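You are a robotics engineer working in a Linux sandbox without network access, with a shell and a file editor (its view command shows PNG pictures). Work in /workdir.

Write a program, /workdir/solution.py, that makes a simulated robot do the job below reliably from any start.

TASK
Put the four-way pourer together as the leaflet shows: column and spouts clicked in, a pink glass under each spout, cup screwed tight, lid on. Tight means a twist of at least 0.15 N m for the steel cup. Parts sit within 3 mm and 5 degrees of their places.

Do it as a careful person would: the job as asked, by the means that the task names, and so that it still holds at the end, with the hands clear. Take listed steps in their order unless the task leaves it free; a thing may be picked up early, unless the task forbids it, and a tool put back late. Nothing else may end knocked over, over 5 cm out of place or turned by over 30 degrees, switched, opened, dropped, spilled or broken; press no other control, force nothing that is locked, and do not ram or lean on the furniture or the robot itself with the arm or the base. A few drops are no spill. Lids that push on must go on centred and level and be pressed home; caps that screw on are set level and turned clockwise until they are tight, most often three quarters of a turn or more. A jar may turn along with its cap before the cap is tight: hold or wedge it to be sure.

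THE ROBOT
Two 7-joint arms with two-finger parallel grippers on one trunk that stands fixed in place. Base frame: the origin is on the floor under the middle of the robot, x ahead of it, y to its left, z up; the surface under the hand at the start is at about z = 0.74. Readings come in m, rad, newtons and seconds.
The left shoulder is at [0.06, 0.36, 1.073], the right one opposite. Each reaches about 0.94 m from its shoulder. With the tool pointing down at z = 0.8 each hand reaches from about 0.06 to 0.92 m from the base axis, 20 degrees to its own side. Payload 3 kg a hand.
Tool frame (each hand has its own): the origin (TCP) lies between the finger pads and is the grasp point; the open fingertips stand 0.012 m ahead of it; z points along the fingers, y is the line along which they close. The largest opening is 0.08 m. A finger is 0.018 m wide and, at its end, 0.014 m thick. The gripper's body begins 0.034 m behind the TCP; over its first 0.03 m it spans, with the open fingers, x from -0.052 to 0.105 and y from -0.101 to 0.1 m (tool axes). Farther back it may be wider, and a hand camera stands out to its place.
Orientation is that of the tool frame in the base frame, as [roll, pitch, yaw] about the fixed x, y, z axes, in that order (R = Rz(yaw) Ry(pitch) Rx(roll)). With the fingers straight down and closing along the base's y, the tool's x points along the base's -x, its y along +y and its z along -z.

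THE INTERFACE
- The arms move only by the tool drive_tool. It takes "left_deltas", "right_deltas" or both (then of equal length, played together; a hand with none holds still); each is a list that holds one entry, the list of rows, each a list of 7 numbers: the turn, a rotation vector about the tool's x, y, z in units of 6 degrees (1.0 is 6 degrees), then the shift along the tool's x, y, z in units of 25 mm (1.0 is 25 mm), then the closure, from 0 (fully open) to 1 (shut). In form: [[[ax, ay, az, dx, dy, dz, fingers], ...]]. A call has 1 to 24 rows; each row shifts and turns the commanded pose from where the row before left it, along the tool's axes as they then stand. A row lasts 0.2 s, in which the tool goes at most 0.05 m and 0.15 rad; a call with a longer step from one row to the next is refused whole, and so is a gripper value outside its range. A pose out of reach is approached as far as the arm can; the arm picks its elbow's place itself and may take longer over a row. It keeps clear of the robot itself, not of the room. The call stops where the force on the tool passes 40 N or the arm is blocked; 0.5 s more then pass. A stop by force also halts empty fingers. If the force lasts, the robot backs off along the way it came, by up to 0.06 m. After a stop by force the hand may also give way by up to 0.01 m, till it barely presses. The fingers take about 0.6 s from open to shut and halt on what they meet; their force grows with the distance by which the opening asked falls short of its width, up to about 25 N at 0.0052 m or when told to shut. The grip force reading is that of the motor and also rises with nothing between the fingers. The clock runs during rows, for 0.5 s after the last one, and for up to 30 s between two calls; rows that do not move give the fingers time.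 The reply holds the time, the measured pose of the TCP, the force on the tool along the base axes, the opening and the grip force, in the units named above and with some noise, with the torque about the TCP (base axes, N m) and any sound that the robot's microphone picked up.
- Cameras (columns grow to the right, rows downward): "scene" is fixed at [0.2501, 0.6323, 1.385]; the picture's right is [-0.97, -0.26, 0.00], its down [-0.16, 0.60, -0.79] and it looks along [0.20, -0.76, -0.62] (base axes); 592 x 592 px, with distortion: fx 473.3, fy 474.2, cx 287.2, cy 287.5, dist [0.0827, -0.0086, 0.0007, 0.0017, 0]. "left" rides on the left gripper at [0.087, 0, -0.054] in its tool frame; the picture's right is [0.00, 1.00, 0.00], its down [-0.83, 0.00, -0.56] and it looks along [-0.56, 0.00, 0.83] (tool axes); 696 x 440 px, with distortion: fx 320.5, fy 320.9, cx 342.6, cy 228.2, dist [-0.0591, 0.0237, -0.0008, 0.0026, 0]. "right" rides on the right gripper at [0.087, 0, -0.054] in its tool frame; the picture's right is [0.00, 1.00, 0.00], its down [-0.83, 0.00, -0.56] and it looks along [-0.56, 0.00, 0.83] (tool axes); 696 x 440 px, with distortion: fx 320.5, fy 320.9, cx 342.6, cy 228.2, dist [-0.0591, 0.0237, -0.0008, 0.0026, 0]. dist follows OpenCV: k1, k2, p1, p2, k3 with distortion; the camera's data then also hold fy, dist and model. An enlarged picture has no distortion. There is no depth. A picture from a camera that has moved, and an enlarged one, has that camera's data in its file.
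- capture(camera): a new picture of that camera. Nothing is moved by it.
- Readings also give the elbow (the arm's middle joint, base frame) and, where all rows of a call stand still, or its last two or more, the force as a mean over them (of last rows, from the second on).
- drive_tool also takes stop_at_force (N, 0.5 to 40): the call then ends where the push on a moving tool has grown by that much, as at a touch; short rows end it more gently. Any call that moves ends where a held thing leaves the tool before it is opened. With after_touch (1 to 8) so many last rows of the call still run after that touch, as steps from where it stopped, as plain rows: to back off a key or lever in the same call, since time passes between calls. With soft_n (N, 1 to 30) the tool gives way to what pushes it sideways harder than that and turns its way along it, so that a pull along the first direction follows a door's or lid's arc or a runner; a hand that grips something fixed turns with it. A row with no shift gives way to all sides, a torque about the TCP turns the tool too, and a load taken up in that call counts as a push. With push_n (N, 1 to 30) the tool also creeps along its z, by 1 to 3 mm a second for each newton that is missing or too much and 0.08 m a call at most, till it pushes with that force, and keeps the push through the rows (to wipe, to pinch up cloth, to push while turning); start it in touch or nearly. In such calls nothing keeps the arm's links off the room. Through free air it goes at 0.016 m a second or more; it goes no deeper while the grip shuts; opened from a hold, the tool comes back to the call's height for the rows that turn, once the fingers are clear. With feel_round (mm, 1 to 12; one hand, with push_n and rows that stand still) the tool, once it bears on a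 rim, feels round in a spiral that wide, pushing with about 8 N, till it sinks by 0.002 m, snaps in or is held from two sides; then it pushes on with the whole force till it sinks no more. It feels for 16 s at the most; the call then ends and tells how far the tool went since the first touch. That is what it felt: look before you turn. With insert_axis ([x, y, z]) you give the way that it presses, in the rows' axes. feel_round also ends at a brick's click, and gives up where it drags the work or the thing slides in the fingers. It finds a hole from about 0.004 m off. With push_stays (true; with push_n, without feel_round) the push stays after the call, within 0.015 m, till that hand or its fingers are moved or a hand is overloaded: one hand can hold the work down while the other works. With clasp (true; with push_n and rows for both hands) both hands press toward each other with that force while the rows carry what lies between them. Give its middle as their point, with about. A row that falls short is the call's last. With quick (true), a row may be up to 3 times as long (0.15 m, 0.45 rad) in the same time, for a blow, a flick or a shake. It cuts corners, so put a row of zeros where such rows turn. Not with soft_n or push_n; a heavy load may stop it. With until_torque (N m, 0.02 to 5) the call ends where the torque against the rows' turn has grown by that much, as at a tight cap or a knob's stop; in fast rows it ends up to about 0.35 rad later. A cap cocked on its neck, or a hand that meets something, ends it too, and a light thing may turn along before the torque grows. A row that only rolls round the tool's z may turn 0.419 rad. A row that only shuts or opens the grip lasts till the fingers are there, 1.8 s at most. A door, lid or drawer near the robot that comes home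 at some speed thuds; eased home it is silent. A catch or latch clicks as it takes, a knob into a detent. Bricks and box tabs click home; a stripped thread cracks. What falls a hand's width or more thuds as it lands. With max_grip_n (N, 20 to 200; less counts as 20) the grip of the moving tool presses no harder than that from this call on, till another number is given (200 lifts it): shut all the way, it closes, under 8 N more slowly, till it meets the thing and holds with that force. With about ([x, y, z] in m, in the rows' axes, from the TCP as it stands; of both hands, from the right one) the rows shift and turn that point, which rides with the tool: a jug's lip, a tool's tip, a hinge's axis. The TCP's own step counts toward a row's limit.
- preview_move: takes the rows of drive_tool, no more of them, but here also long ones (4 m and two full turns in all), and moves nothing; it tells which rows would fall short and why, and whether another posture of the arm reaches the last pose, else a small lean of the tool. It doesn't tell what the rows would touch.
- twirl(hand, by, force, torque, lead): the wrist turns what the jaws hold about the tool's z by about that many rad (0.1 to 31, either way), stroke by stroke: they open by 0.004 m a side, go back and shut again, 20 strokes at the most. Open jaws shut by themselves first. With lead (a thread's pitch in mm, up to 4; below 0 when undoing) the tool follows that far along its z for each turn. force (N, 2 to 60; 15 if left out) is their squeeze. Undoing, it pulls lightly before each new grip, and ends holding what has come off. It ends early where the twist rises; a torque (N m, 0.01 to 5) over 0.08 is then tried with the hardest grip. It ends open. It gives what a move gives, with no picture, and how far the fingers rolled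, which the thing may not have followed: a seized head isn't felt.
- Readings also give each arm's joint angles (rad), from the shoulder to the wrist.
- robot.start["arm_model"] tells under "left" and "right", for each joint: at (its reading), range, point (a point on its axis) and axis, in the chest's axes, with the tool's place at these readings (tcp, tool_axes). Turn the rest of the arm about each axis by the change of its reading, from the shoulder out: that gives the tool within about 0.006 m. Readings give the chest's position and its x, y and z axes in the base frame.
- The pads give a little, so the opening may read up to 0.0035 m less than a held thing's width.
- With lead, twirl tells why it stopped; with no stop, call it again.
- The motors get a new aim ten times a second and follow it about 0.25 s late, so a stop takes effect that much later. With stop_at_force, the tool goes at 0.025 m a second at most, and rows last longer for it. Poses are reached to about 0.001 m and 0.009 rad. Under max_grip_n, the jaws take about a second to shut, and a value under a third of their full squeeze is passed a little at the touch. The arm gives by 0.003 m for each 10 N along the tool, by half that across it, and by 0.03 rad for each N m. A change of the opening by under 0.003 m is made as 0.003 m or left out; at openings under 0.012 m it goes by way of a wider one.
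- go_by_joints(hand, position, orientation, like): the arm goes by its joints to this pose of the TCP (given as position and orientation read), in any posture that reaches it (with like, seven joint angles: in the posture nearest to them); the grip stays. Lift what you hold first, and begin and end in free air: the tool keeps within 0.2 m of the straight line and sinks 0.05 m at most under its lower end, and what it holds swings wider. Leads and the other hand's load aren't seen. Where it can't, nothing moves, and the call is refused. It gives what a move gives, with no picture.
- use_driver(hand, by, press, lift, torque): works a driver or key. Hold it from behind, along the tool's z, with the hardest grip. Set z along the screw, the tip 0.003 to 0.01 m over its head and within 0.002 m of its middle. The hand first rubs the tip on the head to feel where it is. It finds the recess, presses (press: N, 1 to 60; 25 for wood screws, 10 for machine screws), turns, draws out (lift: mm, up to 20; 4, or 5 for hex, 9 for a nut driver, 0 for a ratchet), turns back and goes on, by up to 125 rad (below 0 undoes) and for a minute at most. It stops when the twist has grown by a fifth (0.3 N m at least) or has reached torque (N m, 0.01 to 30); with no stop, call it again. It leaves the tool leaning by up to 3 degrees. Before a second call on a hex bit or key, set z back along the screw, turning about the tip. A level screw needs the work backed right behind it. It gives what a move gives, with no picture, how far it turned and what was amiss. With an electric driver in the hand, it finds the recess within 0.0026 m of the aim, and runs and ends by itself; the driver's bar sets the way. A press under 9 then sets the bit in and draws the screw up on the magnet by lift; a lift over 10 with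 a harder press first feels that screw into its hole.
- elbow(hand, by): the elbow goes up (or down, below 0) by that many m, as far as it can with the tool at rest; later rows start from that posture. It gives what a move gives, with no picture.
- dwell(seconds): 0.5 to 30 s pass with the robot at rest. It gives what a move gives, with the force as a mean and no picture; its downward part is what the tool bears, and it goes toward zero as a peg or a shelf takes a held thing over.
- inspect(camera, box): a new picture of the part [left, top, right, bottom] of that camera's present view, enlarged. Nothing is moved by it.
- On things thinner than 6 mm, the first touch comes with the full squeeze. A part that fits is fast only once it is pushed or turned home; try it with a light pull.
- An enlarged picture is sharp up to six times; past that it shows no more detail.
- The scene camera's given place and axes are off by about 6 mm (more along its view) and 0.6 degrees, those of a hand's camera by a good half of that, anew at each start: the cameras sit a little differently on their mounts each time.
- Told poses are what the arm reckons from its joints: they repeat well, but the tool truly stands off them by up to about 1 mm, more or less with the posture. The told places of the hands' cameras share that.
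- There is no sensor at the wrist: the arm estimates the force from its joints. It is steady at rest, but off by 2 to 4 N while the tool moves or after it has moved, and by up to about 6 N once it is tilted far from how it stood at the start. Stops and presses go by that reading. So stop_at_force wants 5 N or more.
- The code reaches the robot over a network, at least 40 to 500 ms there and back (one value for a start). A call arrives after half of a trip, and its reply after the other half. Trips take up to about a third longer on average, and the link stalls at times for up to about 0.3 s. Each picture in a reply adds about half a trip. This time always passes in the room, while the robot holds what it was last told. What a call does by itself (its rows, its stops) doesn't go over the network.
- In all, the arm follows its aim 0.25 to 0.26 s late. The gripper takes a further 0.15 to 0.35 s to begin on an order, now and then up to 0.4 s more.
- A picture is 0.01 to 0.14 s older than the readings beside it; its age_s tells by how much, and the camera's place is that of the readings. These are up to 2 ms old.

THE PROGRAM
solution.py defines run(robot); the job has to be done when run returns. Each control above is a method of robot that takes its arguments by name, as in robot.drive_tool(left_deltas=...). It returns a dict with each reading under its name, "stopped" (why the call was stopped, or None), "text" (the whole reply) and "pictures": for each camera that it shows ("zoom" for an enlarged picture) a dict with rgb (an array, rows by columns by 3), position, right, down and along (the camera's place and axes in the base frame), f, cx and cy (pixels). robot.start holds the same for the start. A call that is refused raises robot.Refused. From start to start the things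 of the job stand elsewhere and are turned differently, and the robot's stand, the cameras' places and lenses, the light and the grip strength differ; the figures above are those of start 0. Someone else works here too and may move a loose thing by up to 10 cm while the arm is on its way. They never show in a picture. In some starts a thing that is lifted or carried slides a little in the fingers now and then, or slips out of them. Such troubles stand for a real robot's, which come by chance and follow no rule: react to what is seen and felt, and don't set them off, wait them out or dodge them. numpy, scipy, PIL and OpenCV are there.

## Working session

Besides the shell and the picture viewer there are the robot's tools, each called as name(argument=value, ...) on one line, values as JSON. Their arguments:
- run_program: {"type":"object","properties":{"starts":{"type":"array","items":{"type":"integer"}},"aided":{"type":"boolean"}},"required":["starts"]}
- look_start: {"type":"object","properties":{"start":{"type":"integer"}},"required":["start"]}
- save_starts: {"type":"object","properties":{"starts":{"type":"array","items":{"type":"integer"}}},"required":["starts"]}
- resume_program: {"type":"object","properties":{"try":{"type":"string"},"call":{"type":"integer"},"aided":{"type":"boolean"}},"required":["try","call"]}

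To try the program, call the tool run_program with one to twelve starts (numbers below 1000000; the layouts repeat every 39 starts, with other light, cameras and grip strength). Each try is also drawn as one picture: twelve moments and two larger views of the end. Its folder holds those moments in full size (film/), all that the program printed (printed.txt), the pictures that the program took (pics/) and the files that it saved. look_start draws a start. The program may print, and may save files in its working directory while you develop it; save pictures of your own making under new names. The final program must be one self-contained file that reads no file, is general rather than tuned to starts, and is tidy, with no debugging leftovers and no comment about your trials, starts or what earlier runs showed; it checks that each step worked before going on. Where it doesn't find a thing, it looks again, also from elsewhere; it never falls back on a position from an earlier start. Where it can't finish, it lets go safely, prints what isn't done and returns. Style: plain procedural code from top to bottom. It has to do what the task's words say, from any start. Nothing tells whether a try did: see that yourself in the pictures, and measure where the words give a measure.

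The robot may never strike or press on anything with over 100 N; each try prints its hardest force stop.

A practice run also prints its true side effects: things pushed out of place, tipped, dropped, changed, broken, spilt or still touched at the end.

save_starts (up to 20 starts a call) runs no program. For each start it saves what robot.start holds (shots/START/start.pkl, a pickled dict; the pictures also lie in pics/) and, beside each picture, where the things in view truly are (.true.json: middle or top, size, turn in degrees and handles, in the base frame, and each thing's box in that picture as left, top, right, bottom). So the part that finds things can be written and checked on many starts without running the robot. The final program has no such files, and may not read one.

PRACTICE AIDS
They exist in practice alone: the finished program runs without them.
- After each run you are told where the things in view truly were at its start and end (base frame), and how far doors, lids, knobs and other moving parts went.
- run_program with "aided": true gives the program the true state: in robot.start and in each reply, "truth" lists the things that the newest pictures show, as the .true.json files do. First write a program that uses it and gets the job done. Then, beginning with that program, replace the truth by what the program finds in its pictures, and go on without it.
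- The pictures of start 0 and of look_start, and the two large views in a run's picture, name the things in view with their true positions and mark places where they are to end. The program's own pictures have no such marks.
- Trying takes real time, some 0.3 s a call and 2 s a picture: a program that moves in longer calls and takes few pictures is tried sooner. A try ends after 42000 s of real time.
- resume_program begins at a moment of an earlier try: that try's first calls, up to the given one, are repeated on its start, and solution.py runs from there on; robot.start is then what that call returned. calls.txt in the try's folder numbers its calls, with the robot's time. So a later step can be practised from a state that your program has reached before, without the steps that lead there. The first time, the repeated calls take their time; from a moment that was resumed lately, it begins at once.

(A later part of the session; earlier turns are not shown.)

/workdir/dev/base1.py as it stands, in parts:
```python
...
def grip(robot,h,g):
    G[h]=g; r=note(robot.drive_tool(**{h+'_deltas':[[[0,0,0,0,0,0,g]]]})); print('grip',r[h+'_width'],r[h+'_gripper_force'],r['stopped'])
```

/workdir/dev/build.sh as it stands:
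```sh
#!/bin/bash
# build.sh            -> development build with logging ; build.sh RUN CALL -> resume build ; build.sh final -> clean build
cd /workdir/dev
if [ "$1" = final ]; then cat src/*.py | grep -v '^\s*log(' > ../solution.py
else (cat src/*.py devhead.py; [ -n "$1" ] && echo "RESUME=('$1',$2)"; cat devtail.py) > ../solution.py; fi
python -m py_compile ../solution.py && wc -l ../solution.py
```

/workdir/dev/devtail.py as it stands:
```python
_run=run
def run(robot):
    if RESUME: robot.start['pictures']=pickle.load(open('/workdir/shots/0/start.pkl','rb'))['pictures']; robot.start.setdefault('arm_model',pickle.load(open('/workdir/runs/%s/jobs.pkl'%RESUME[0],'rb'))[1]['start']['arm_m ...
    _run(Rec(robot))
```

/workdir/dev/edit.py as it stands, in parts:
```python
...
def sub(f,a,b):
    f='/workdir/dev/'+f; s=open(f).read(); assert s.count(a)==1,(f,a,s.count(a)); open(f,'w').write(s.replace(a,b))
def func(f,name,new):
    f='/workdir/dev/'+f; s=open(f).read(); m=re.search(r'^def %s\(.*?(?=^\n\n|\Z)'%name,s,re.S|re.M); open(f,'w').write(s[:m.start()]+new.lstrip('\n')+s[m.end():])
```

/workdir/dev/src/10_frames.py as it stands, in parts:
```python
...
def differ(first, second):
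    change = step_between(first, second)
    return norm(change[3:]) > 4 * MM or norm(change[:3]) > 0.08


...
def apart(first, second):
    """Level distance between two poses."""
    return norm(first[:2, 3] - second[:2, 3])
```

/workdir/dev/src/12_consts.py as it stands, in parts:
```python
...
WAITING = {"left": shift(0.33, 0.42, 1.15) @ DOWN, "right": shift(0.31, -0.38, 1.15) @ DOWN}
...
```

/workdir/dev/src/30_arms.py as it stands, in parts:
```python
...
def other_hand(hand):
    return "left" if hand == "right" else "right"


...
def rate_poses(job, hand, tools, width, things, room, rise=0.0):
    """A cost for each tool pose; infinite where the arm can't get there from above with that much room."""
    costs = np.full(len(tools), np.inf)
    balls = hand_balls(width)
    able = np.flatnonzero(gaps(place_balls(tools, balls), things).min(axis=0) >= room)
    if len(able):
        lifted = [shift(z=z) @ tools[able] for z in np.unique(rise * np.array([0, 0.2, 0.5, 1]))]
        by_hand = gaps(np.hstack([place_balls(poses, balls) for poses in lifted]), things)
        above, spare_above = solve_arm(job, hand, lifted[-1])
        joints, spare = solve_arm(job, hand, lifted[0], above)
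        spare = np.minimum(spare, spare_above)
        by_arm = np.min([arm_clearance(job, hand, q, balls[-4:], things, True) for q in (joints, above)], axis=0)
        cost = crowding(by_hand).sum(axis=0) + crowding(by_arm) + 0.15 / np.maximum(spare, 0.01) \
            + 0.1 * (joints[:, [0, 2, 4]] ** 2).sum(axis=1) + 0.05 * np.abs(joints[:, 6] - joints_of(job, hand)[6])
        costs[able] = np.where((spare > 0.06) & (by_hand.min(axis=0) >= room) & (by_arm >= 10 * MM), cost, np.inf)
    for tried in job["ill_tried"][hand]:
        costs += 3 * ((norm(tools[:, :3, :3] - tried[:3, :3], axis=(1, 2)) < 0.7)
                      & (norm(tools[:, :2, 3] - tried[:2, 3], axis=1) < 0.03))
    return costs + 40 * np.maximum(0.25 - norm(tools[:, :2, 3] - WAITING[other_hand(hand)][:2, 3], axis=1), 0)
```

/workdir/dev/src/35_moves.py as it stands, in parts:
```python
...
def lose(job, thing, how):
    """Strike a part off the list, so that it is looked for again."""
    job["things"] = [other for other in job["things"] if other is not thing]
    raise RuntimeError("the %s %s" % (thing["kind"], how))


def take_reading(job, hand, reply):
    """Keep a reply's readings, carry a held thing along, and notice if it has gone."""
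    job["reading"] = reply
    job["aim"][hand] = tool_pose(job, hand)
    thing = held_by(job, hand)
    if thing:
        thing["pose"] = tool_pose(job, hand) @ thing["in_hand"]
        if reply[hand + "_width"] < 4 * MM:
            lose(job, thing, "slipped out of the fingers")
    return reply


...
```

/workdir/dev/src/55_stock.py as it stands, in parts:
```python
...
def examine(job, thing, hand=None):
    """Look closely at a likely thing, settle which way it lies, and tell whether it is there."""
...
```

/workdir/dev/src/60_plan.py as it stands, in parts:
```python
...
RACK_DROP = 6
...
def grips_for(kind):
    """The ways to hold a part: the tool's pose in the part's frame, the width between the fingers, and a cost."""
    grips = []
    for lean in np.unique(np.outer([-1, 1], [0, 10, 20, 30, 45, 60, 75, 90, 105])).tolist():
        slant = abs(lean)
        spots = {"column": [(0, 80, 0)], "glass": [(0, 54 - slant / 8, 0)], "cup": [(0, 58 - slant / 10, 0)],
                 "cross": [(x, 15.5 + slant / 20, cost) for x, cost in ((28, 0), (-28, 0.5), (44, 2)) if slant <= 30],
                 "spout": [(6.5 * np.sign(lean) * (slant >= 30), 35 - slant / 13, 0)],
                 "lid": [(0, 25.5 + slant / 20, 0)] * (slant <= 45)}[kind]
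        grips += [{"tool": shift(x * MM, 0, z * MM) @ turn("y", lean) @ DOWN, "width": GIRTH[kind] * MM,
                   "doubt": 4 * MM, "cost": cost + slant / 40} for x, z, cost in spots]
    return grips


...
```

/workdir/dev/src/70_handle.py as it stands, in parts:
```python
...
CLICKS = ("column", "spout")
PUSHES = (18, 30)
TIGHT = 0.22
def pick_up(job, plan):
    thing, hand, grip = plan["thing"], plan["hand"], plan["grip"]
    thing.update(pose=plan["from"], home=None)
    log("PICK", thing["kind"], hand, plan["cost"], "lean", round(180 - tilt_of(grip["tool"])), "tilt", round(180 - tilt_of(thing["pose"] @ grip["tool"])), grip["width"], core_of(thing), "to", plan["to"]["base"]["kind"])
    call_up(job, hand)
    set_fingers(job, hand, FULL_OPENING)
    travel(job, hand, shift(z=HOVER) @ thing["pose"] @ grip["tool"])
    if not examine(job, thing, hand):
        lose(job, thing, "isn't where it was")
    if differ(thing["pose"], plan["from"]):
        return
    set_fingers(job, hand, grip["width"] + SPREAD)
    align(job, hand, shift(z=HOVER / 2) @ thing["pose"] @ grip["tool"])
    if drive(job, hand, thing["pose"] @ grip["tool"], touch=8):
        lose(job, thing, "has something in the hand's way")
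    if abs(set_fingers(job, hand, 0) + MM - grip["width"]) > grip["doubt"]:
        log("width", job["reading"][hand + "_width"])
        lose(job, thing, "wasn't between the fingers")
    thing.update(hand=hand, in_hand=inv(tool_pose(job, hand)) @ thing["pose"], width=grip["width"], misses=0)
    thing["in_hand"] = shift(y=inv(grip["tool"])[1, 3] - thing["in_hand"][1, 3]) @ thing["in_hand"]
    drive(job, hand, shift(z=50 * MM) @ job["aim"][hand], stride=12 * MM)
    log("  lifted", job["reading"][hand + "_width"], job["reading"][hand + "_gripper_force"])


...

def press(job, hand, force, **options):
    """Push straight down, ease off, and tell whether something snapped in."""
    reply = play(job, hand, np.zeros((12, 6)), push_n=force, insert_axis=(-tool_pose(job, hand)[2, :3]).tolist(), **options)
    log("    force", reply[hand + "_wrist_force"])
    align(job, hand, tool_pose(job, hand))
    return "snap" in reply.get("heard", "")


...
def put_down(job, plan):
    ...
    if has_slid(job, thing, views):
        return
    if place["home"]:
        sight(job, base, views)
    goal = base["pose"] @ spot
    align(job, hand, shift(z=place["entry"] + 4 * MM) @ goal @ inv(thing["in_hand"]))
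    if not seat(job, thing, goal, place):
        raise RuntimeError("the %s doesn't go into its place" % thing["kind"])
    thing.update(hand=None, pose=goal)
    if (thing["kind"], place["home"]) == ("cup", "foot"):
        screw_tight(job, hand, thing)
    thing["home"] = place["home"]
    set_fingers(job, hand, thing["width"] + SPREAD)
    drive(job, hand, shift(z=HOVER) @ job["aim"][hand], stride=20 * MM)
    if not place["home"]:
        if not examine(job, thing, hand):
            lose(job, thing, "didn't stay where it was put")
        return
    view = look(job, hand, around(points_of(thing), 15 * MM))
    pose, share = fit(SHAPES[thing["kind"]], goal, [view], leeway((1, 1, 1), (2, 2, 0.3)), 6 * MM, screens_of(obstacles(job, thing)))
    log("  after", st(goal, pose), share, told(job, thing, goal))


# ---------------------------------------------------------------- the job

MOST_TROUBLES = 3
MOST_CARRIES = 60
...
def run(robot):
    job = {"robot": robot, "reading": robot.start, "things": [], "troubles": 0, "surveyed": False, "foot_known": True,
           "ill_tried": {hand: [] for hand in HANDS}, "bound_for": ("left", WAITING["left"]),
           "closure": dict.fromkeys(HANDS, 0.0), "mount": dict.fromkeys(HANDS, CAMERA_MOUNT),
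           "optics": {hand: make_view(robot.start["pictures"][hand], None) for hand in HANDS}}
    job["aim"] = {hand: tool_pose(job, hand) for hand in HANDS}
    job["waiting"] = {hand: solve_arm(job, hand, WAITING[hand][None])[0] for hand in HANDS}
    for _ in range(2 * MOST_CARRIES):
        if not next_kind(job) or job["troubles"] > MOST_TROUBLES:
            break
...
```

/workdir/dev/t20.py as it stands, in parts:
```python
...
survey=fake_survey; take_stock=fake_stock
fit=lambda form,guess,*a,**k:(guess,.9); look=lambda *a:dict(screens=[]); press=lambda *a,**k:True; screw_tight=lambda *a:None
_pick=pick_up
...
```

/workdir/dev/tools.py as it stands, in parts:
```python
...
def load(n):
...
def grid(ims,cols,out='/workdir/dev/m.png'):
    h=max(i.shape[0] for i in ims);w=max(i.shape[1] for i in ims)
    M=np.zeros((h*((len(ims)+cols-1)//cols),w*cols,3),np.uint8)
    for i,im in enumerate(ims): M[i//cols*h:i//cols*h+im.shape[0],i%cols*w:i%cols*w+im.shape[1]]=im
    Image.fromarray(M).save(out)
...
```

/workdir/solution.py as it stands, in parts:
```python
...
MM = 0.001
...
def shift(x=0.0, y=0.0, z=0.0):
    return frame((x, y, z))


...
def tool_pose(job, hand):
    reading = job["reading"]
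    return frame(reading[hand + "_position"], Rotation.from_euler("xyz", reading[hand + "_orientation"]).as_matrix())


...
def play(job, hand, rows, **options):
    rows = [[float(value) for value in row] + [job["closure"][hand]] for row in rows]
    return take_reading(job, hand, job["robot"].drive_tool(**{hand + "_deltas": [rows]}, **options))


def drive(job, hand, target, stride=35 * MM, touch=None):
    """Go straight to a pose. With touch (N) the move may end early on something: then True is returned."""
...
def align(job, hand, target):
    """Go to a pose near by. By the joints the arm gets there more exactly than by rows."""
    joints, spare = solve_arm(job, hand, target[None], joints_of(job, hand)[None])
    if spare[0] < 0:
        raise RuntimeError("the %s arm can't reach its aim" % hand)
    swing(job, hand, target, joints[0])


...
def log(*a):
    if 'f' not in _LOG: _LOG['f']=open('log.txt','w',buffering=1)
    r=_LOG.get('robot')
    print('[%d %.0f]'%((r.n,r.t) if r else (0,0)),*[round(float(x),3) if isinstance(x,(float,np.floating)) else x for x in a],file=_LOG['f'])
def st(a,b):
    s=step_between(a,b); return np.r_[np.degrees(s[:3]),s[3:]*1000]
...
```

```bash
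cd /workdir/dev && ./L 015 . | sed -n '/PUT column/,$p' | grep -v "cpu\|lifted\|TOUCH\|nest" | sed -E 's/^\[([0-9]+) [0-9]+\]/\1/; s/ tilt [0-9]+\/[0-9]+//; s/-?0\. //g' | cut -c1-130
```

```text
71 PUT column foot 3.282 tilt 0 [0.63 -0.13 0.76]
76 inhand [-0.29 0.04 -0.08 0.04] 0.777 ERR [-0.3 0.2 -0.4]
76 seen foot [-0.06 0.21 -0.22 -1.29] 0.823 ERR [0.4 -0.6 -0.9]
78 down [-0.01 0.18 0.08 0.21 -0.23 2.25] [1.8, 0.7, 0.3]
79 > drive_tool heard: snap
79 force [-4.2, 6.8, 16.3]
80 pressed [-0.04 0.07 0.02 0.06 0.43 0.94] True [1.2, 1.9, 1.0]
83 after [-0.08 0.02 0.26 0.03 -0.44 0.57] 0.737 ERR [0.4 -0.6 -1.1]
83 PICK spout right 22.332 lean 105 tilt 14 0.018 [0.78 0.75] to table
87 examine spout [0.78 0.75] [-0.01 -0.33 -0.55 0.] [0.88 0.88 0.88 0.49 0.49] ERR [-0.5 -0.1 0.8]
92 PUT spout table 16.27 tilt 14 [0.56 -0.28 0.75]
97 inhand [0.11 -0.08 -0.32 -0.12] 0.674 ERR [0.5 0.2]
99 down [0.07 0.05 -0.46 0.27 -0.24] [0.3, 0.0, -0.3]
102 examine spout [0.53 -0.28 0.75] [0.27 -0.13 0.09 0.] [0.85 0.84 0.47 0.47 0.47] ERR [0.6 -0.1 0.8]
102 PICK spout left 8.723 lean 30 tilt 61 0.018 [0.53 -0.28 0.75] to rack
107 examine spout [0.53 -0.28 0.75] [-0.24 -0.11 0.08 0.] [0.74 0.74 0.74 0.45 0.45] ERR [0.5 0.1 0.8]
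112 PUT spout rack 4.217 tilt 30 [0.58 0.16 0.75]
117 refit spout 0.572 [1.01 -1.01 -0.95 -0.93 -0.13] 0.624
117 inhand [1.8 0.03 -0.02 0.03] 0.572 ERR [1. 0.1]
117 seen rack [-0.01 -0.18 -0.41 0.14] 0.752 
119 down [0.11 -0.03 -0.15 0.04 -0.19 -1.82] [-0.1, 0.6, 0.6]
122 after [0.73 -0.51 -1.8 -1.24 0.29] 0.142 ERR [1. -0.2 6.4]
122 PICK cup right 11.339 lean 90 tilt 17 0.056 [0.88 -0.34 0.77] to table
127 examine cup [0.88 -0.34 0.77] [0.01 0.21 0.34 0.] [0.71 0.47 0.38 0.25 0.24] ERR [-0.9 0.6 0.2]
132 PUT cup table 8.743 tilt 17 [0.57 -0.3 0.76]
136 inhand [0.46 0.09 -0.65 0.18] 0.845 ERR [0.2 -0.4 0.9]
138 down [0.02 -0.08 0.3 -0.22 0.17 0.37] [-2.1, 0.2, 0.1]
141 examine cup [0.53 -0.27 0.77] [6.84 -1.38 -5.53 0.] [0.49 0.48 0.22 0.21 0.2] ERR [-0.4 -1.2 1.2]
141 PICK cup right 4.948 lean 10 tilt 63 0.056 [0.52 -0.29 0.77] to table
146 examine cup [0.52 -0.29 0.77] [-1.82 -1.17 -0.22 0.] [0.49 0.49 0.27 0.2 0.19] ERR [-0.2 0.6 1.2]
151 PUT cup table 3.187 tilt 10 [0.8 -0.22 0.74]
156 refit cup 0.402 [0.85 -2.11 1.75 0.5 0.55] 0.594
156 inhand [-2.27 -1.88 -0.19 -0.22] 0.594 ERR [-0.1 -0.1 1.1]
158 down [0.02 -0.09 -0.14 -0.16 0.05 0.25] [-2.9, 0.5, 2.8]
161 examine cup [0.8 -0.22 0.79] [-0.18 0.19 0.02 0.] [0.71] ERR [0.2 0.6]
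161 PICK spout left 15.468 lean 60 tilt 31 0.018 [0.7 0.19 0.75] to rack
166 examine spout [0.7 0.19 0.75] [0.14 1.52 -0.16 0.] [0.57 0.57 0.56 0.42 0.41] ERR [1.7 -0.2 0.8]
171 PUT spout rack 4.804 tilt 60 [0.58 0.07 0.75]
177 refit spout 0.443 [1.84 -1.85 0.03 1.73 2.13 -2.32] 0.556
177 inhand [2.61 -0.67 -0.31 3.52] 0.556 ERR [0.4 0.8 -1.3]
177 seen rack [0.01 0.18 0.78 -0.59] 0.873 
179 down [-0.03 0.02 -0.09 0.05 0.15 -2.04] [2.6, 0.6, -0.6]
182 after [0.19 0.48 -0.02 0.55 0.09 -0.04] 0.492 ERR [-0.9 0.6 5.8]
182 PICK spout left 12.331 lean 60 tilt 31 0.018 [0.59 0.28 0.75] to rack
187 examine spout [0.59 0.28 0.75] [0.29 -0.5 1.35 0.] [0.69 0.69 0.68 0.56 0.56] ERR [-0.3 0.9 0.8]
192 PUT spout rack 4.878 tilt 60 [0.58 0.21 0.75]
197 refit spout 0.646 [-3.07 -0.01 0.01 0.12 -2.87 -2.15] 0.777
197 inhand [3.07 -0.43 -0.12 3.56] 0.777 ERR [0.6 -1.5 -1.5]
197 seen rack [0.08 0.46 -0.58 0.49] 0.803 
199 down [-0.31 -0.02 -0.02 -0.72 -1.36] [1.8, -1.9, 3.4]
202 after [0.31 0.16 0.02 0.05 0.21 -0.05] 0.45 ERR [0.5 6.3]
202 PICK spout left 14.44 lean 45 tilt 46 0.018 [0.8 0.25 0.75] to rack
207 examine spout [0.8 0.25 0.75] [-0.12 -0.25 0.08 0.] [0.64 0.64 0.42 0.39 0.38] ERR [0.3 -0.1 0.8]
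210 TROUBLE the spout has something in the hand's way
228 examine spout [0.58 0.07 0.77] [0.07 0.05 0.44 0.] [0.94] ERR [-0.3 0.4 0.3]
231 examine spout [0.58 0.16 0.77] [0.06 -0.78 -0.24 0.] [0.91] ERR [0.8 -0.3 0.3]
233 examine spout [0.58 0.2 0.77] [0.21 -0.65 -0.51 0.] [0.93] ERR [-0.1 -0.5 0.3]
233 search cross 0 [121, 39, 39]
235 examine cross [0.79 0.12 0.75] [0.05 0.72 0.21 0.] [0.83] ERR [0.3 -0.2 0.6]
235 search lid 0 [130, 82, 69, 73, 69, 69, 55]
238 examine lid [0.59 -0.51 0.74] [-0.57 0.22 -0.1 0.] [0.92] ERR [-0.3 0.3 0.3]
238 search glass 0 [135, 127, 126, 128, 121, 117, 119, 122, 116, 121, 121, 97, 55, 52, 46, 81, 43, 30, 39, 43, 36, 33, 36]
238 pink [29.67 28.87 26.43 25.57 -3.06 -6. -6.62 -7.86 -8.59 -9.4 -9.47 -10.75 -11.48]
238 search cup 73 [55]
240 examine cup [0.82 -0.22 0.77] [6.78 -12.33 -2.59 0.] [0.16 0.15 0.15 0.15 0.15] ERR [-11.6 -7.4 -6.8]
240 search cup 0 [135, 38, 41, 36, 35]
242 examine cup [0.8 -0.22 0.79] [-0.28 -0.64 -0.45 0.] [0.88] ERR [-0.5 0.2 0.6]
242 search spout 91 [78, 51, 44, 45, 45, 46, 51, 59, 43, 37, 38, 33, 34]
245 examine spout [0.8 0.25 0.75] [91.64 -23.69 32.34 0.] [0.67 0.67 0.44 0.44 0.44] ERR [0.7 -0.1 0.8]
245 PICK spout left 16.617 lean 45 tilt 46 0.018 [0.8 0.25 0.75] to rack
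249 examine spout [0.8 0.25 0.75] [0.01 -0.29 0.14 0.] [0.66 0.66 0.38 0.37 0.36] ERR [0.4 0.8]
254 PUT spout rack 7.92 tilt 45 [0.58 0.11 0.75]
259 refit spout 0.549 [0.16 0.07 -0.6 1.26 0.35] 0.617
259 inhand [0.13 -0.17 0.05 -0.19] 0.549 ERR [0.3 -0.7 0.5]
259 seen rack [0.04 -0.95 0.58 0.27] 0.713 
261 down [-0.06 -0.08 -0.02 0.32 -0.3 -2.6] [-0.2, -2.2, 0.3]
264 after [-0.3 0.06 1.23 -0.72 0.09] 0.212 ERR [-1.3 0.5 6.5]
264 PICK glass right 4.302 lean 0 tilt 0 0.044 [0.73 -0.46 0.77] to foot
267 examine glass [0.73 -0.46 0.77] [-0.22 -0.16 0.] [0.87] ERR [-0.4 0.6]
272 PUT glass foot 4.092 tilt 0 [0.69 -0.15 0.75]
278 inhand [0.01 -0.01 -0.34 -0.01] 0.714 ERR [-1.2 -0.6 -0.]
278 seen foot [0.26 -0.56 -0.26 1.17] 0.575 ERR [-0.1 -0.9 0.3]
280 down [-0.17 -0.13 0.25 0.5 -0.54 0.28] [-1.9, 0.6, 4.9]
283 after [0.35 -0.28 -0.03 0.7 0.04 0.29] 0.804 ERR [-1.4 -0.1 0.3]
283 PICK glass right 4.351 lean 0 tilt 0 0.044 [0.62 -0.36 0.77] to foot
288 examine glass [0.62 -0.36 0.77] [0.08 -0.9 -0.58 0.] [0.83] ERR [-1. 0.6]
293 PUT glass foot 4.141 tilt 0 [0.64 -0.07 0.75]
299 inhand [-0.04 -0.01 -0.12 -0.01] 0.591 ERR [0.4 -0.4 1.1]
299 seen foot [-0.21 0.43 -0.15 0.14] 0.495 ERR [0.3 -1. 0.4]
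301 down [0.17 -0.15 -0.01 0.64 0.13 0.04] [-1.3, 0.5, 2.6]
304 after [0.49 0.36 0.04 0.34 0.49 0.08] 0.765 ERR [-0.3 -0.3 0.4]
304 PICK glass right 4.665 lean 20 tilt 20 0.044 [0.83 -0.09 0.77] to foot
309 examine glass [0.83 -0.09 0.77] [-0.27 -0.42 0.05 0.] [0.79] ERR [-0.8 -0.3 0.6]
314 PUT glass foot 3.605 tilt 20 [0.61 -0.19 0.75]
319 inhand [0.19 -0.29 -0.39 -0.34] 0.599 ERR [0.7 -1. 0.7]
319 seen foot [0.15 0.37 0.53 -0.37] 0.566 ERR [0.7 -0.5 0.1]
321 down [0.23 0.05 0.39 0.84 0.43 0.82] [0.0, -0.4, -0.4]
324 after [0.14 -0.03 0.01 0.42 0.12 0.28] 0.684 ERR [-0.6 -1.3 0.1]
324 PICK glass right 4.586 lean 0 tilt 0 0.044 [0.71 -0.34 0.77] to foot
329 examine glass [0.71 -0.34 0.77] [0.35 -0.22 -0.58 0.] [0.82] ERR [-0.1 0.6]
334 PUT glass foot 4.426 tilt 0 [0.57 -0.11 0.75]
339 inhand [-0.02 -0.05 -0.26 -0.06] 0.531 ERR [0.3 0.1 1.]
339 seen foot [-0.33 -0.16 1.04] 0.4 ERR [0.7 -0.7 1.1]
341 down [-0.03 0.05 -0.34 0.36 -0.3 -0.59] [-1.1, -0.6, 4.0]
344 after [0.53 -0.24 0.05 1.03 0.07 -0.1] 0.706 ERR [-0.1 1.1]
344 PICK cross left 6.949 lean 0 tilt 0 0.026 [0.79 0.12 0.75] to column
349 examine cross [0.79 0.12 0.75] [0.3 0.62 -0.06 0.] [0.66] ERR [-0.1 -0.2 0.6]
354 PUT cross column 4.107 tilt 0 [0.63 -0.13 0.85]
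359 refit cross 0.438 [-0.25 -0.9 1.36 -0.57 -1.14] 0.564
359 inhand [-0.93 -1.46 -0.19 1.15] 0.564 ERR [1.4 -0.7 0.5]
359 seen column [0.19 -0.26 -0.76] 0.536 ERR [0.8 -0.9 0.2]
361 down [-0.13 0.2 0.19 0.31 -0.12 -0.88] [3.9, 0.0, 2.1]
364 after [-0.02 -0.05 0.04 -0.54 -0.08 -1.03] 0.73 ERR [0.8 0.1 0.7]
364 PICK cup right 3.405 lean 0 tilt 0 0.056 [0.8 -0.22 0.79] to cross
368 examine cup [0.8 -0.22 0.79] [-0.01 0.45 -0.03 0.] [0.71] ERR [0.1 0.6]
373 PUT cup cross 3.154 tilt 0 [0.63 -0.13 0.86]
377 refit cup 0.739 [-0.04 0.08 -0.15 -0.28 0.41] 0.81
377 inhand [0.01 -0.15 -0.17 -0.18] 0.739 ERR [0.9 -0.7 0.9]
377 seen cross [0.15 -1.17 -0.31 0.44] 0.567 ERR [-0.3 -0.2 1.1]
379 down [0.04 0.04 0.32 0.58 0.16 4.84] [1.0, 1.1, -2.2]
380 > twirl fingers rolled: 17.628 | strokes: 7
381 > twirl fingers rolled: 7.679 | strokes: 5 | stopped: the twist at the wrist rose to the torque asked for
384 after [-0.02 -0.01 0.05 0.66 0.13 -0.03] 0.881 ERR [-0.3 -0.2 1.1]
384 PICK spout right 9.017 lean 10 tilt 10 0.018 [0.58 0.07 0.77] to cross
389 examine spout [0.58 0.07 0.77] [0.11 0.89 -0.4 0.] [0.69] ERR [-0.3 0.6 0.5]
394 PUT spout cross 5.943 tilt 10 [0.61 -0.19 0.84]
399 inhand [0.05 -0.35 0.06] 0.636 ERR [0.2 -0.1 0.7]
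399 seen cross [-0.13 0.7 0.81 -0.71] 0.675 ERR [0.4 0.6 0.4]
401 down [0.48 -0.2 -0.03 0.35 -0.35 2.97] [-2.1, -0.9, 1.5]
402 force [-7.1, -1.0, 19.2]
404 force [-9.7, -2.6, 30.5]
405 pressed [1.27 -0.54 -0.05 0.85 0.52 2.19] False [-2.3, -0.7, 1.6]
405 TROUBLE the spout doesn't go into its place
407 PUT spout cross 6.024 tilt 10 [0.69 -0.15 0.84]
412 refit spout 0.574 [-0.47 -1.66 0.01 1.36 -0.39 0.29] 0.629
412 inhand [0.26 0.07 -0.08 0.09] 0.574 ERR [0.3 1.1 1.8]
412 seen cross [0.07 0.27 0.21 1.17] 0.64 ERR [0.6 0.8 1.6]
414 down [0.01 0.44 0.01 -0.44 -0.04 1.81] [-0.9, 0.8, 0.9]
415 force [-10.9, -0.8, 16.6]
417 force [-14.1, -3.6, 29.6]
418 pressed [0.2 0.5 0.03 -0.57 -0.13 1.21] False [-3.0, 0.7, 2.1]
418 TROUBLE the spout doesn't go into its place
420 PUT spout cross 6.129 tilt 10 [0.57 -0.11 0.84]
425 refit spout 0.569 [0.22 0.77 0.01 -1.01 0.35 0.37] 0.624
425 inhand [0.29 0.01 0.06 0.01] 0.569 ERR [0.1 -0.9 0.2]
425 seen cross [-0.02 -0.18 -1.14 -1.19] 0.65 ERR [0.5 -0.4 0.4]
427 down [-0.04 -0.13 0.04 0.43 0.09 2.58] [-1.8, 0.4, 2.0]
428 force [-6.0, -2.2, 17.5]
430 force [-10.3, -7.3, 31.3]
431 pressed [-0.18 -1.04 0.11 0.97 0.4 1.79] False [-1.8, -0.7, 2.8]
431 TROUBLE the spout doesn't go into its place
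```

```bash
cd /workdir/dev && ./L 015 "heard|^.210"; python - <<'E'
exec(open('tools.py').read())
P,C=load(15)
for i in [209,210]+list(range(400,406))+[414,415,417,427,428,430]:
    n,kw,r=C[i]; h='right' if i>300 else 'left'
    if 'time' in r: print(i,n,r[h+'_position'],r[h+'_orientation'],r[h+'_wrist_force'],r[h+'_moment'],r[h+'_width'],r[h+'_gripper_force'])
grid([(255*(p['rgb']/255)**.6).astype(np.uint8) for p in P[-6:-2]],2)
E
```

```text
== 015_start1
[79 132] > drive_tool heard: snap
[210 334] > drive_tool stopped in row 1: TOUCH
[210 334] TROUBLE the spout has something in the hand's way
[210 334] --- cpu 33
209 go_by_joints [0.8011, 0.2426, 0.7858] [3.137, -0.807, 1.426] [-0.8, 0.7, -1.5] [-0.05, 0.01, -0.01] 0.0303 0.0
210 drive_tool [0.8009, 0.2421, 0.7579] [-3.14, -0.801, 1.414] [0.6, 0.6, -0.1] [-0.19, 0.14, -0.03] 0.0303 0.1
400 go_by_joints [0.612, -0.188, 0.9006] [3.134, 0.173, -1.85] [-1.6, 0.4, 0.5] [0.07, -0.13, 0.01] 0.0163 32.6
401 drive_tool [0.6118, -0.1891, 0.8803] [3.136, 0.182, -1.852] [-2.1, -0.9, 1.5] [0.08, -0.19, -0.01] 0.0163 32.6
402 drive_tool [0.6118, -0.1889, 0.879] [3.138, 0.187, -1.85] [-7.1, -1.0, 19.2] [0.41, -0.25, 0.01] 0.0163 33.3
403 go_by_joints [0.6118, -0.1889, 0.8798] [3.138, 0.189, -1.85] [-2.0, -0.2, 2.6] [0.1, -0.16, 0.0] 0.0163 32.7
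404 drive_tool [0.6122, -0.1888, 0.8787] [3.14, 0.196, -1.85] [-9.7, -2.6, 30.5] [0.22, 0.11, -0.08] 0.0163 32.8
405 go_by_joints [0.6121, -0.1887, 0.8795] [3.138, 0.197, -1.852] [-2.3, -0.7, 1.6] [0.18, -0.22, -0.06] 0.0163 33.1
414 drive_tool [0.6866, -0.1471, 0.8804] [3.133, 0.185, -0.28] [-0.9, 0.8, 0.9] [-0.1, 0.04, 0.0] 0.0166 32.9
415 drive_tool [0.6868, -0.147, 0.879] [3.138, 0.183, -0.277] [-10.9, -0.8, 16.6] [-0.06, 0.28, -0.04] 0.0166 32.9
417 drive_tool [0.6866, -0.1471, 0.8788] [3.138, 0.187, -0.277] [-14.1, -3.6, 29.6] [0.03, 0.32, -0.01] 0.0166 33.3
427 drive_tool [0.5705, -0.1144, 0.88] [3.135, 0.185, 2.862] [-1.8, 0.4, 2.0] [-0.02, -0.17, 0.0] 0.0166 32.7
428 drive_tool [0.5705, -0.1139, 0.879] [3.133, 0.188, 2.864] [-6.0, -2.2, 17.5] [0.09, 0.05, 0.01] 0.0166 33.0
430 drive_tool [0.5707, -0.1138, 0.8788] [3.133, 0.199, 2.863] [-10.3, -7.3, 31.3] [-0.09, -0.04, 0.02] 0.0166 33.3
```

View /workdir/dev/m.png

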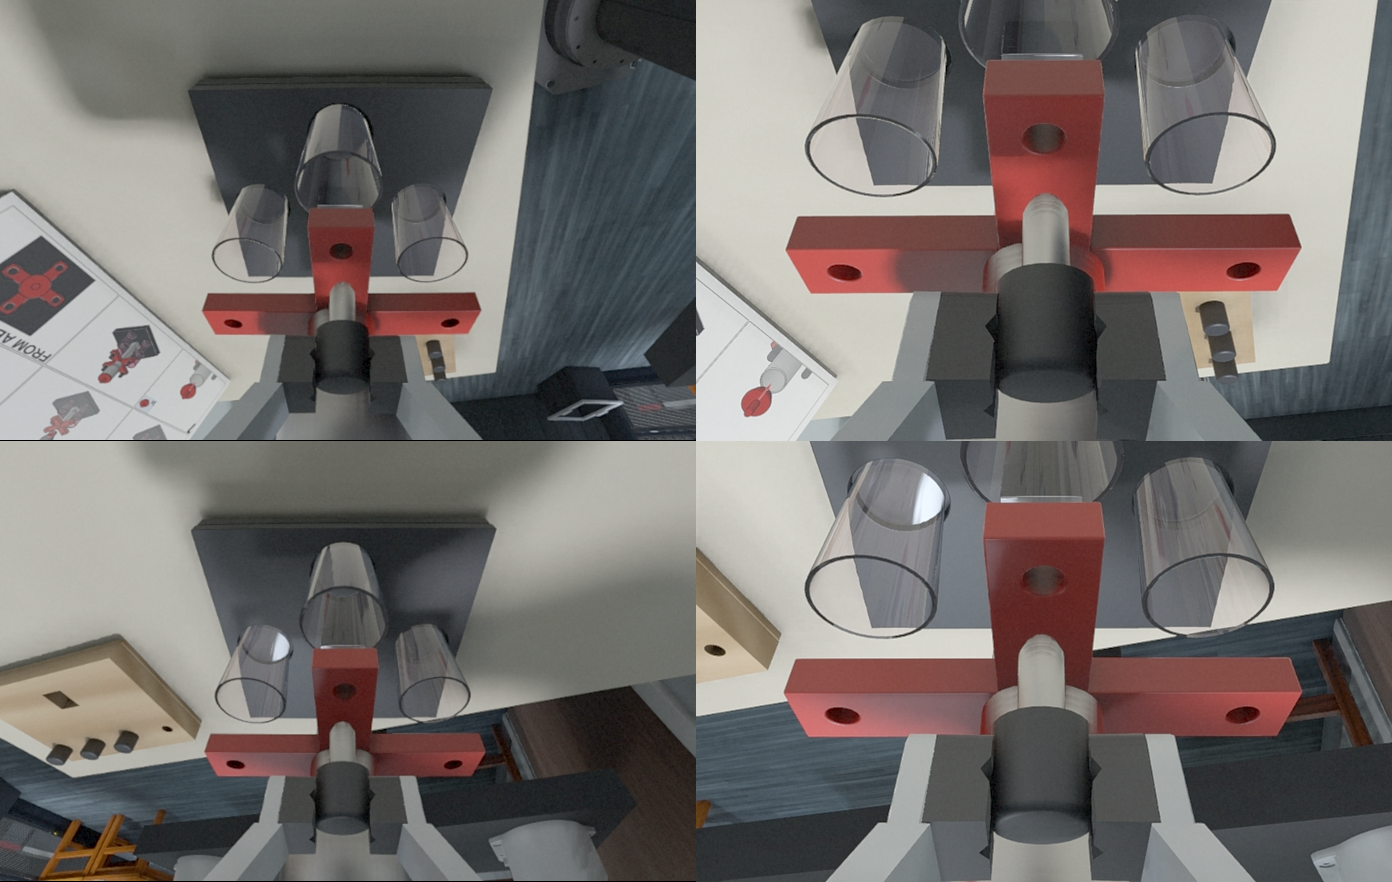

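```bash
cd /workdir/dev && ./build.sh 015_start1 394 && cat >> ../solution.py <<'E'
def seat(job, thing, goal, place):
    hand=thing['hand']
    drive(job, hand, shift(z=-2 * MM) @ goal @ inv(thing["in_hand"]), stride=2 * MM, touch=7)
    def show(w): r=job['reading']; log(w,st(goal,thing['pose']),r[hand+'_wrist_force'],r[hand+'_moment'])
    show('down')
    for f,n,kw in ((12,12,{}),(12,24,dict(soft_n=1)),(12,24,dict(soft_n=3)),(12,8,dict(feel_round=1)),(20,24,dict(soft_n=1)),(30,24,dict(soft_n=1)),(30,8,dict(feel_round=2))):
        try: play(job, hand, np.zeros((n, 6)), push_n=f, insert_axis=(-tool_pose(job, hand)[2, :3]).tolist(), **kw)
        except job['robot'].Refused as e: log('refused',e); continue
        show('%s %s'%(f,kw)); align(job,hand,tool_pose(job,hand)); show('   eased')
    raise SystemExit
E
```

```text
1461 ../solution.py
```

resume_program(try="015_start1", call=394, aided=true)

```text
start 1: the program ran to its end; ended at 763 s after 21 calls; force stops 0; side effects: pourer spout0 is still touched; picture: runs/016_start1/film.png
truly, at the start (base frame, m): pourer foot middle [0.628, -0.13, 0.761], turned -106.0 degrees; red cross piece middle [0.793, 0.116, 0.746], turned -90.0 degrees; pink shot glass middle [0.622, -0.361, 0.772], turned 80.0 degrees; pink shot glass middle [0.831, -0.093, 0.772], turned 127.0 degrees; pink shot glass middle [0.726, -0.463, 0.772], turned 94.0 degrees; pink shot glass middle [0.706, -0.336, 0.772], turned -51.0 degrees; red lid middle [0.587, -0.508, 0.754], turned 16.0 degrees; square column middle [0.643, 0.136, 0.801], turned -90.0 degrees; spout middle [0.695, 0.189, 0.749], turned 68.0 degrees; spout middle [0.777, -0.011, 0.749], turned -12.0 degrees; spout middle [0.603, 0.282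, 0.749], turned 81.0 degrees; spout middle [0.803, 0.256, 0.749], turned -17.0 degrees; steel cup middle [0.862, -0.34, 0.768], turned 178.0 degrees
truly, at the end (base frame, m): pourer foot middle [0.628, -0.131, 0.761], turned -106.0 degrees; red cross piece middle [0.628, -0.131, 0.856], turned -106.0 degrees; pink shot glass middle [0.645, -0.073, 0.786], turned 176.0 degrees; pink shot glass middle [0.613, -0.187, 0.786], turned 157.0 degrees; pink shot glass middle [0.687, -0.147, 0.786], turned 145.0 degrees; pink shot glass middle [0.571, -0.114, 0.786], turned 0.0 degrees; square column middle [0.628, -0.131, 0.818], turned -106.0 degrees; spout middle [0.612, -0.189, 0.861], turned -156.0 degrees; spout middle [0.577, 0.159, 0.765], turned 55.0 degrees; spout middle [0.578, 0.205, 0.765], turned 99.0 degrees; spout middle [0.579, 0.113, 0.765], turned -80.0 degrees; steel cup middle [0.628, -0.131, 0.897], turned 169.0 degrees; shot glass middle [1.003, -0.304, 0.772], turned 90.0 degrees; pourer leaflet middle [1.004, -0.008, 0.873], turned -95.0 degrees; shot glass middle [1.003, -0.366, 0.772], turned 127.0 degrees
```

```bash
cd /workdir/dev && ./L 016 . 230
```

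```text
== 016_start1
[0 700] --- cpu 1
[0 700] PUT spout cross 5.943 tilt 10 [0.61 -0.19 0.84]
[5 705] inhand [0. 0.02 -0. 0.04 -0.35 0.06] 0.631 ERR [0.5 0.2 1.] tilt 0/0
[5 705] seen cross [0. 0. -0.12 0.87 0.55 -0.48] 0.623 ERR [0.5 0.3 0.6] tilt 0/0
[7 710] > drive_tool stopped in row 13: TOUCH
[7 710] down [0.17 0.01 -0.13 0.15 0.13 2.84] [-2.0, 0.2, 1.4] [0.06, -0.18, -0.03]
[8 713] 12 {} [0.24 -0.13 -0.15 0.34 0.08 2.34] [-6.2, -1.5, 11.3] [0.17, -0.14, -0.02]
[9 713] eased [0.28 -0.02 -0.13 0.27 0.2 2.64] [-2.3, -0.8, 2.4] [0.15, -0.17, -0.01]
[10 719] 12 {'soft_n': 1} [0.9 0.27 -0.22 -0.6 0.47 1.75] [0.7, -0.2, 10.5] [0.37, 0.0, 0.0]
[11 720] eased [0.95 0.25 -0.22 -0.59 0.7 2.25] [-0.5, -0.6, 2.1] [0.21, -0.03, -0.05]
[12 725] 12 {'soft_n': 3} [0.95 -0.16 -0.12 0.26 0.6 1.55] [-1.8, -0.9, 11.3] [0.21, -0.09, 0.01]
[13 726] eased [1.06 -0.19 -0.12 0.07 0.76 2.15] [-1.3, 0.4, 3.3] [0.09, -0.11, 0.06]
[14 743] > drive_tool the right went: [-0.0002, -0.0002, -0.0004]
[14 743] 12 {'feel_round': 1} [1.22 -0.66 -0.99 0.16 0.55 1.56] [-4.1, 0.0, 7.4] [0.28, -0.3, 0.01]
[15 744] eased [1.33 -0.69 -0.99 0.08 0.42 1.86] [-2.2, 1.7, 0.2] [-0.01, -0.2, -0.16]
[16 749] > drive_tool heard: snap
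[16 749] 20 {'soft_n': 1} [3.1 -0.38 -0.49 -0.1 1.36 0.01] [-1.4, 3.1, 20.8] [0.11, -0.08, -0.21]
[17 750] eased [3.06 -0.49 -0.51 -0.04 1.55 0.11] [-0.4, -0.1, 0.5] [0.06, -0.03, -0.2]
[18 755] 30 {'soft_n': 1} [3.81 -1.01 -0.74 0.18 1.78 -0.05] [-1.0, -1.1, 28.4] [0.03, -0.03, -0.13]
[19 756] eased [3.79 -1.06 -0.75 0.21 1.87 0.05] [-0.1, 0.1, 0.0] [0.03, -0.01, -0.03]
[20 762] > drive_tool the right went: [-0.0001, 0.0, 0.0] | stopped in row 8: it sank and bears again, or is held from two sides
[20 762] 30 {'feel_round': 2} [4.06 -1.38 -1.03 0.31 1.92 -0.03] [-0.2, 1.1, 0.8] [-0.03, 0.02, -0.24]
[21 763] eased [4.11 -1.4 -1.03 0.32 1.95 -0.03] [-1.0, 0.8, 1.7] [-0.04, 0.03, -0.22]
```

```bash
cd /workdir/dev && export OMP_NUM_THREADS=1; python - <<'E'
from edit import *
H='src/70_handle.py'
sub('src/35_moves.py','''    job["reading"] = reply
''','''    job["reading"] = reply
    job["snapped"] |= "snap" in reply.get("heard", "")
''')
func(H,'press','''
def press(job, hand, force, **options):
    """Push straight down for a while, then ease off."""
    reply = play(job, hand, np.zeros((14, 6)), push_n=force, insert_axis=(-tool_pose(job, hand)[2, :3]).tolist(), **options)
    log("    force", reply[hand + "_wrist_force"])
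    align(job, hand, tool_pose(job, hand))
''')
func(H,'seat','''
def seat(job, thing, goal, place):
    """Lower a held part into its place, feeling for it if need be, and tell whether it got there."""
    hand, kind = thing["hand"], thing["kind"]
    deep = goal[2, 3] + (8 if (kind, place["home"]) == ("cup", "foot") else 4.5) * MM
    job["snapped"] = False
    drive(job, hand, shift(z=-2 * MM) @ goal @ inv(thing["in_hand"]), stride=2 * MM, touch=7)
    log("  down", st(goal, thing["pose"]), job["reading"][hand + "_wrist_force"])
    if thing["pose"][2, 3] > deep and place["home"]:
        press(job, hand, 8, feel_round=4)
        log("  felt", st(goal, thing["pose"]), job["reading"][hand + "_wrist_force"])
    if place["home"] == "foot" and (kind == "lid" or kind in CLICKS and thing["pose"][2, 3] < deep):
        for force in PUSHES:
            if not job["snapped"]:
                press(job, hand, force, soft_n=2)
        log("  pressed", st(goal, thing["pose"]), job["snapped"])
        return job["snapped"] or kind == "lid" and thing["pose"][2, 3] < goal[2, 3] + 2 * MM
    return thing["pose"][2, 3] < deep
''')
sub(H,'PUSHES = (18, 30)','PUSHES = (14, 22, 30, 30)')
s=open(H).read(); a=s.index('    if not place["home"]:\n        if not examine'); b=s.index('\n\n# ---------------------------------------------------------------- the job')
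open(H,'w').write(s[:a]+'''    if place["home"] == "foot" and thing["kind"] in CLICKS + ("cup",):
        return
    if not examine(job, thing, hand) or place["home"] and apart(thing["pose"], goal) > 3 * MM:
        lose(job, thing, "didn't stay where it was put")
'''+s[b:])
sub(H,'thing.update(hand=None, pose=goal)','thing.update(hand=None, pose=shift(z=-RACK_DROP * MM * (place["home"] == "rack")) @ goal)')
sub(H,'"surveyed": False,','"surveyed": False, "snapped": False,')
sub(H,'''    if drive(job, hand, thing["pose"] @ grip["tool"], touch=8):
''','''    if drive(job, hand, thing["pose"] @ grip["tool"], touch=8) and differ(job["aim"][hand], thing["pose"] @ grip["tool"]):
''')
sub(H,'MOST_TROUBLES = 3','MOST_TROUBLES = 5')
sub('src/60_plan.py','6.5 * np.sign(lean)','7.5 * np.sign(lean)')
sub('src/30_arms.py','costs += 3 * ((norm','costs += 8 * ((norm')
sub('src/30_arms.py','''    return costs + 40 * np.maximum(0.25 - norm(tools[:, :2, 3] - WAITING[other_hand(hand)][:2, 3], axis=1), 0)
''','''    return np.where(norm(tools[:, :2, 3] - WAITING[other_hand(hand)][:2, 3], axis=1) > 0.22, costs, np.inf)
''')
sub('t20.py',"press=lambda *a,**k:True","press=lambda job,*a,**k:job.update(snapped=True)")
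E
./build.sh; (python t20.py 0 "[32]" 2>&1 | tail -4 & python t20.py 0 "[8]" 2>&1 | tail -4; wait)
```

```text
1459 ../solution.py
Trouble: there is no way to carry the spout
Trouble: there is no way to carry the spout
Trouble: there is no way to carry the spout
Not done: the spout and all after it.
Trouble: there is no way to carry the spout
Trouble: there is no way to carry the spout
Trouble: there is no way to carry the spout
Not done: the spout and all after it.
```

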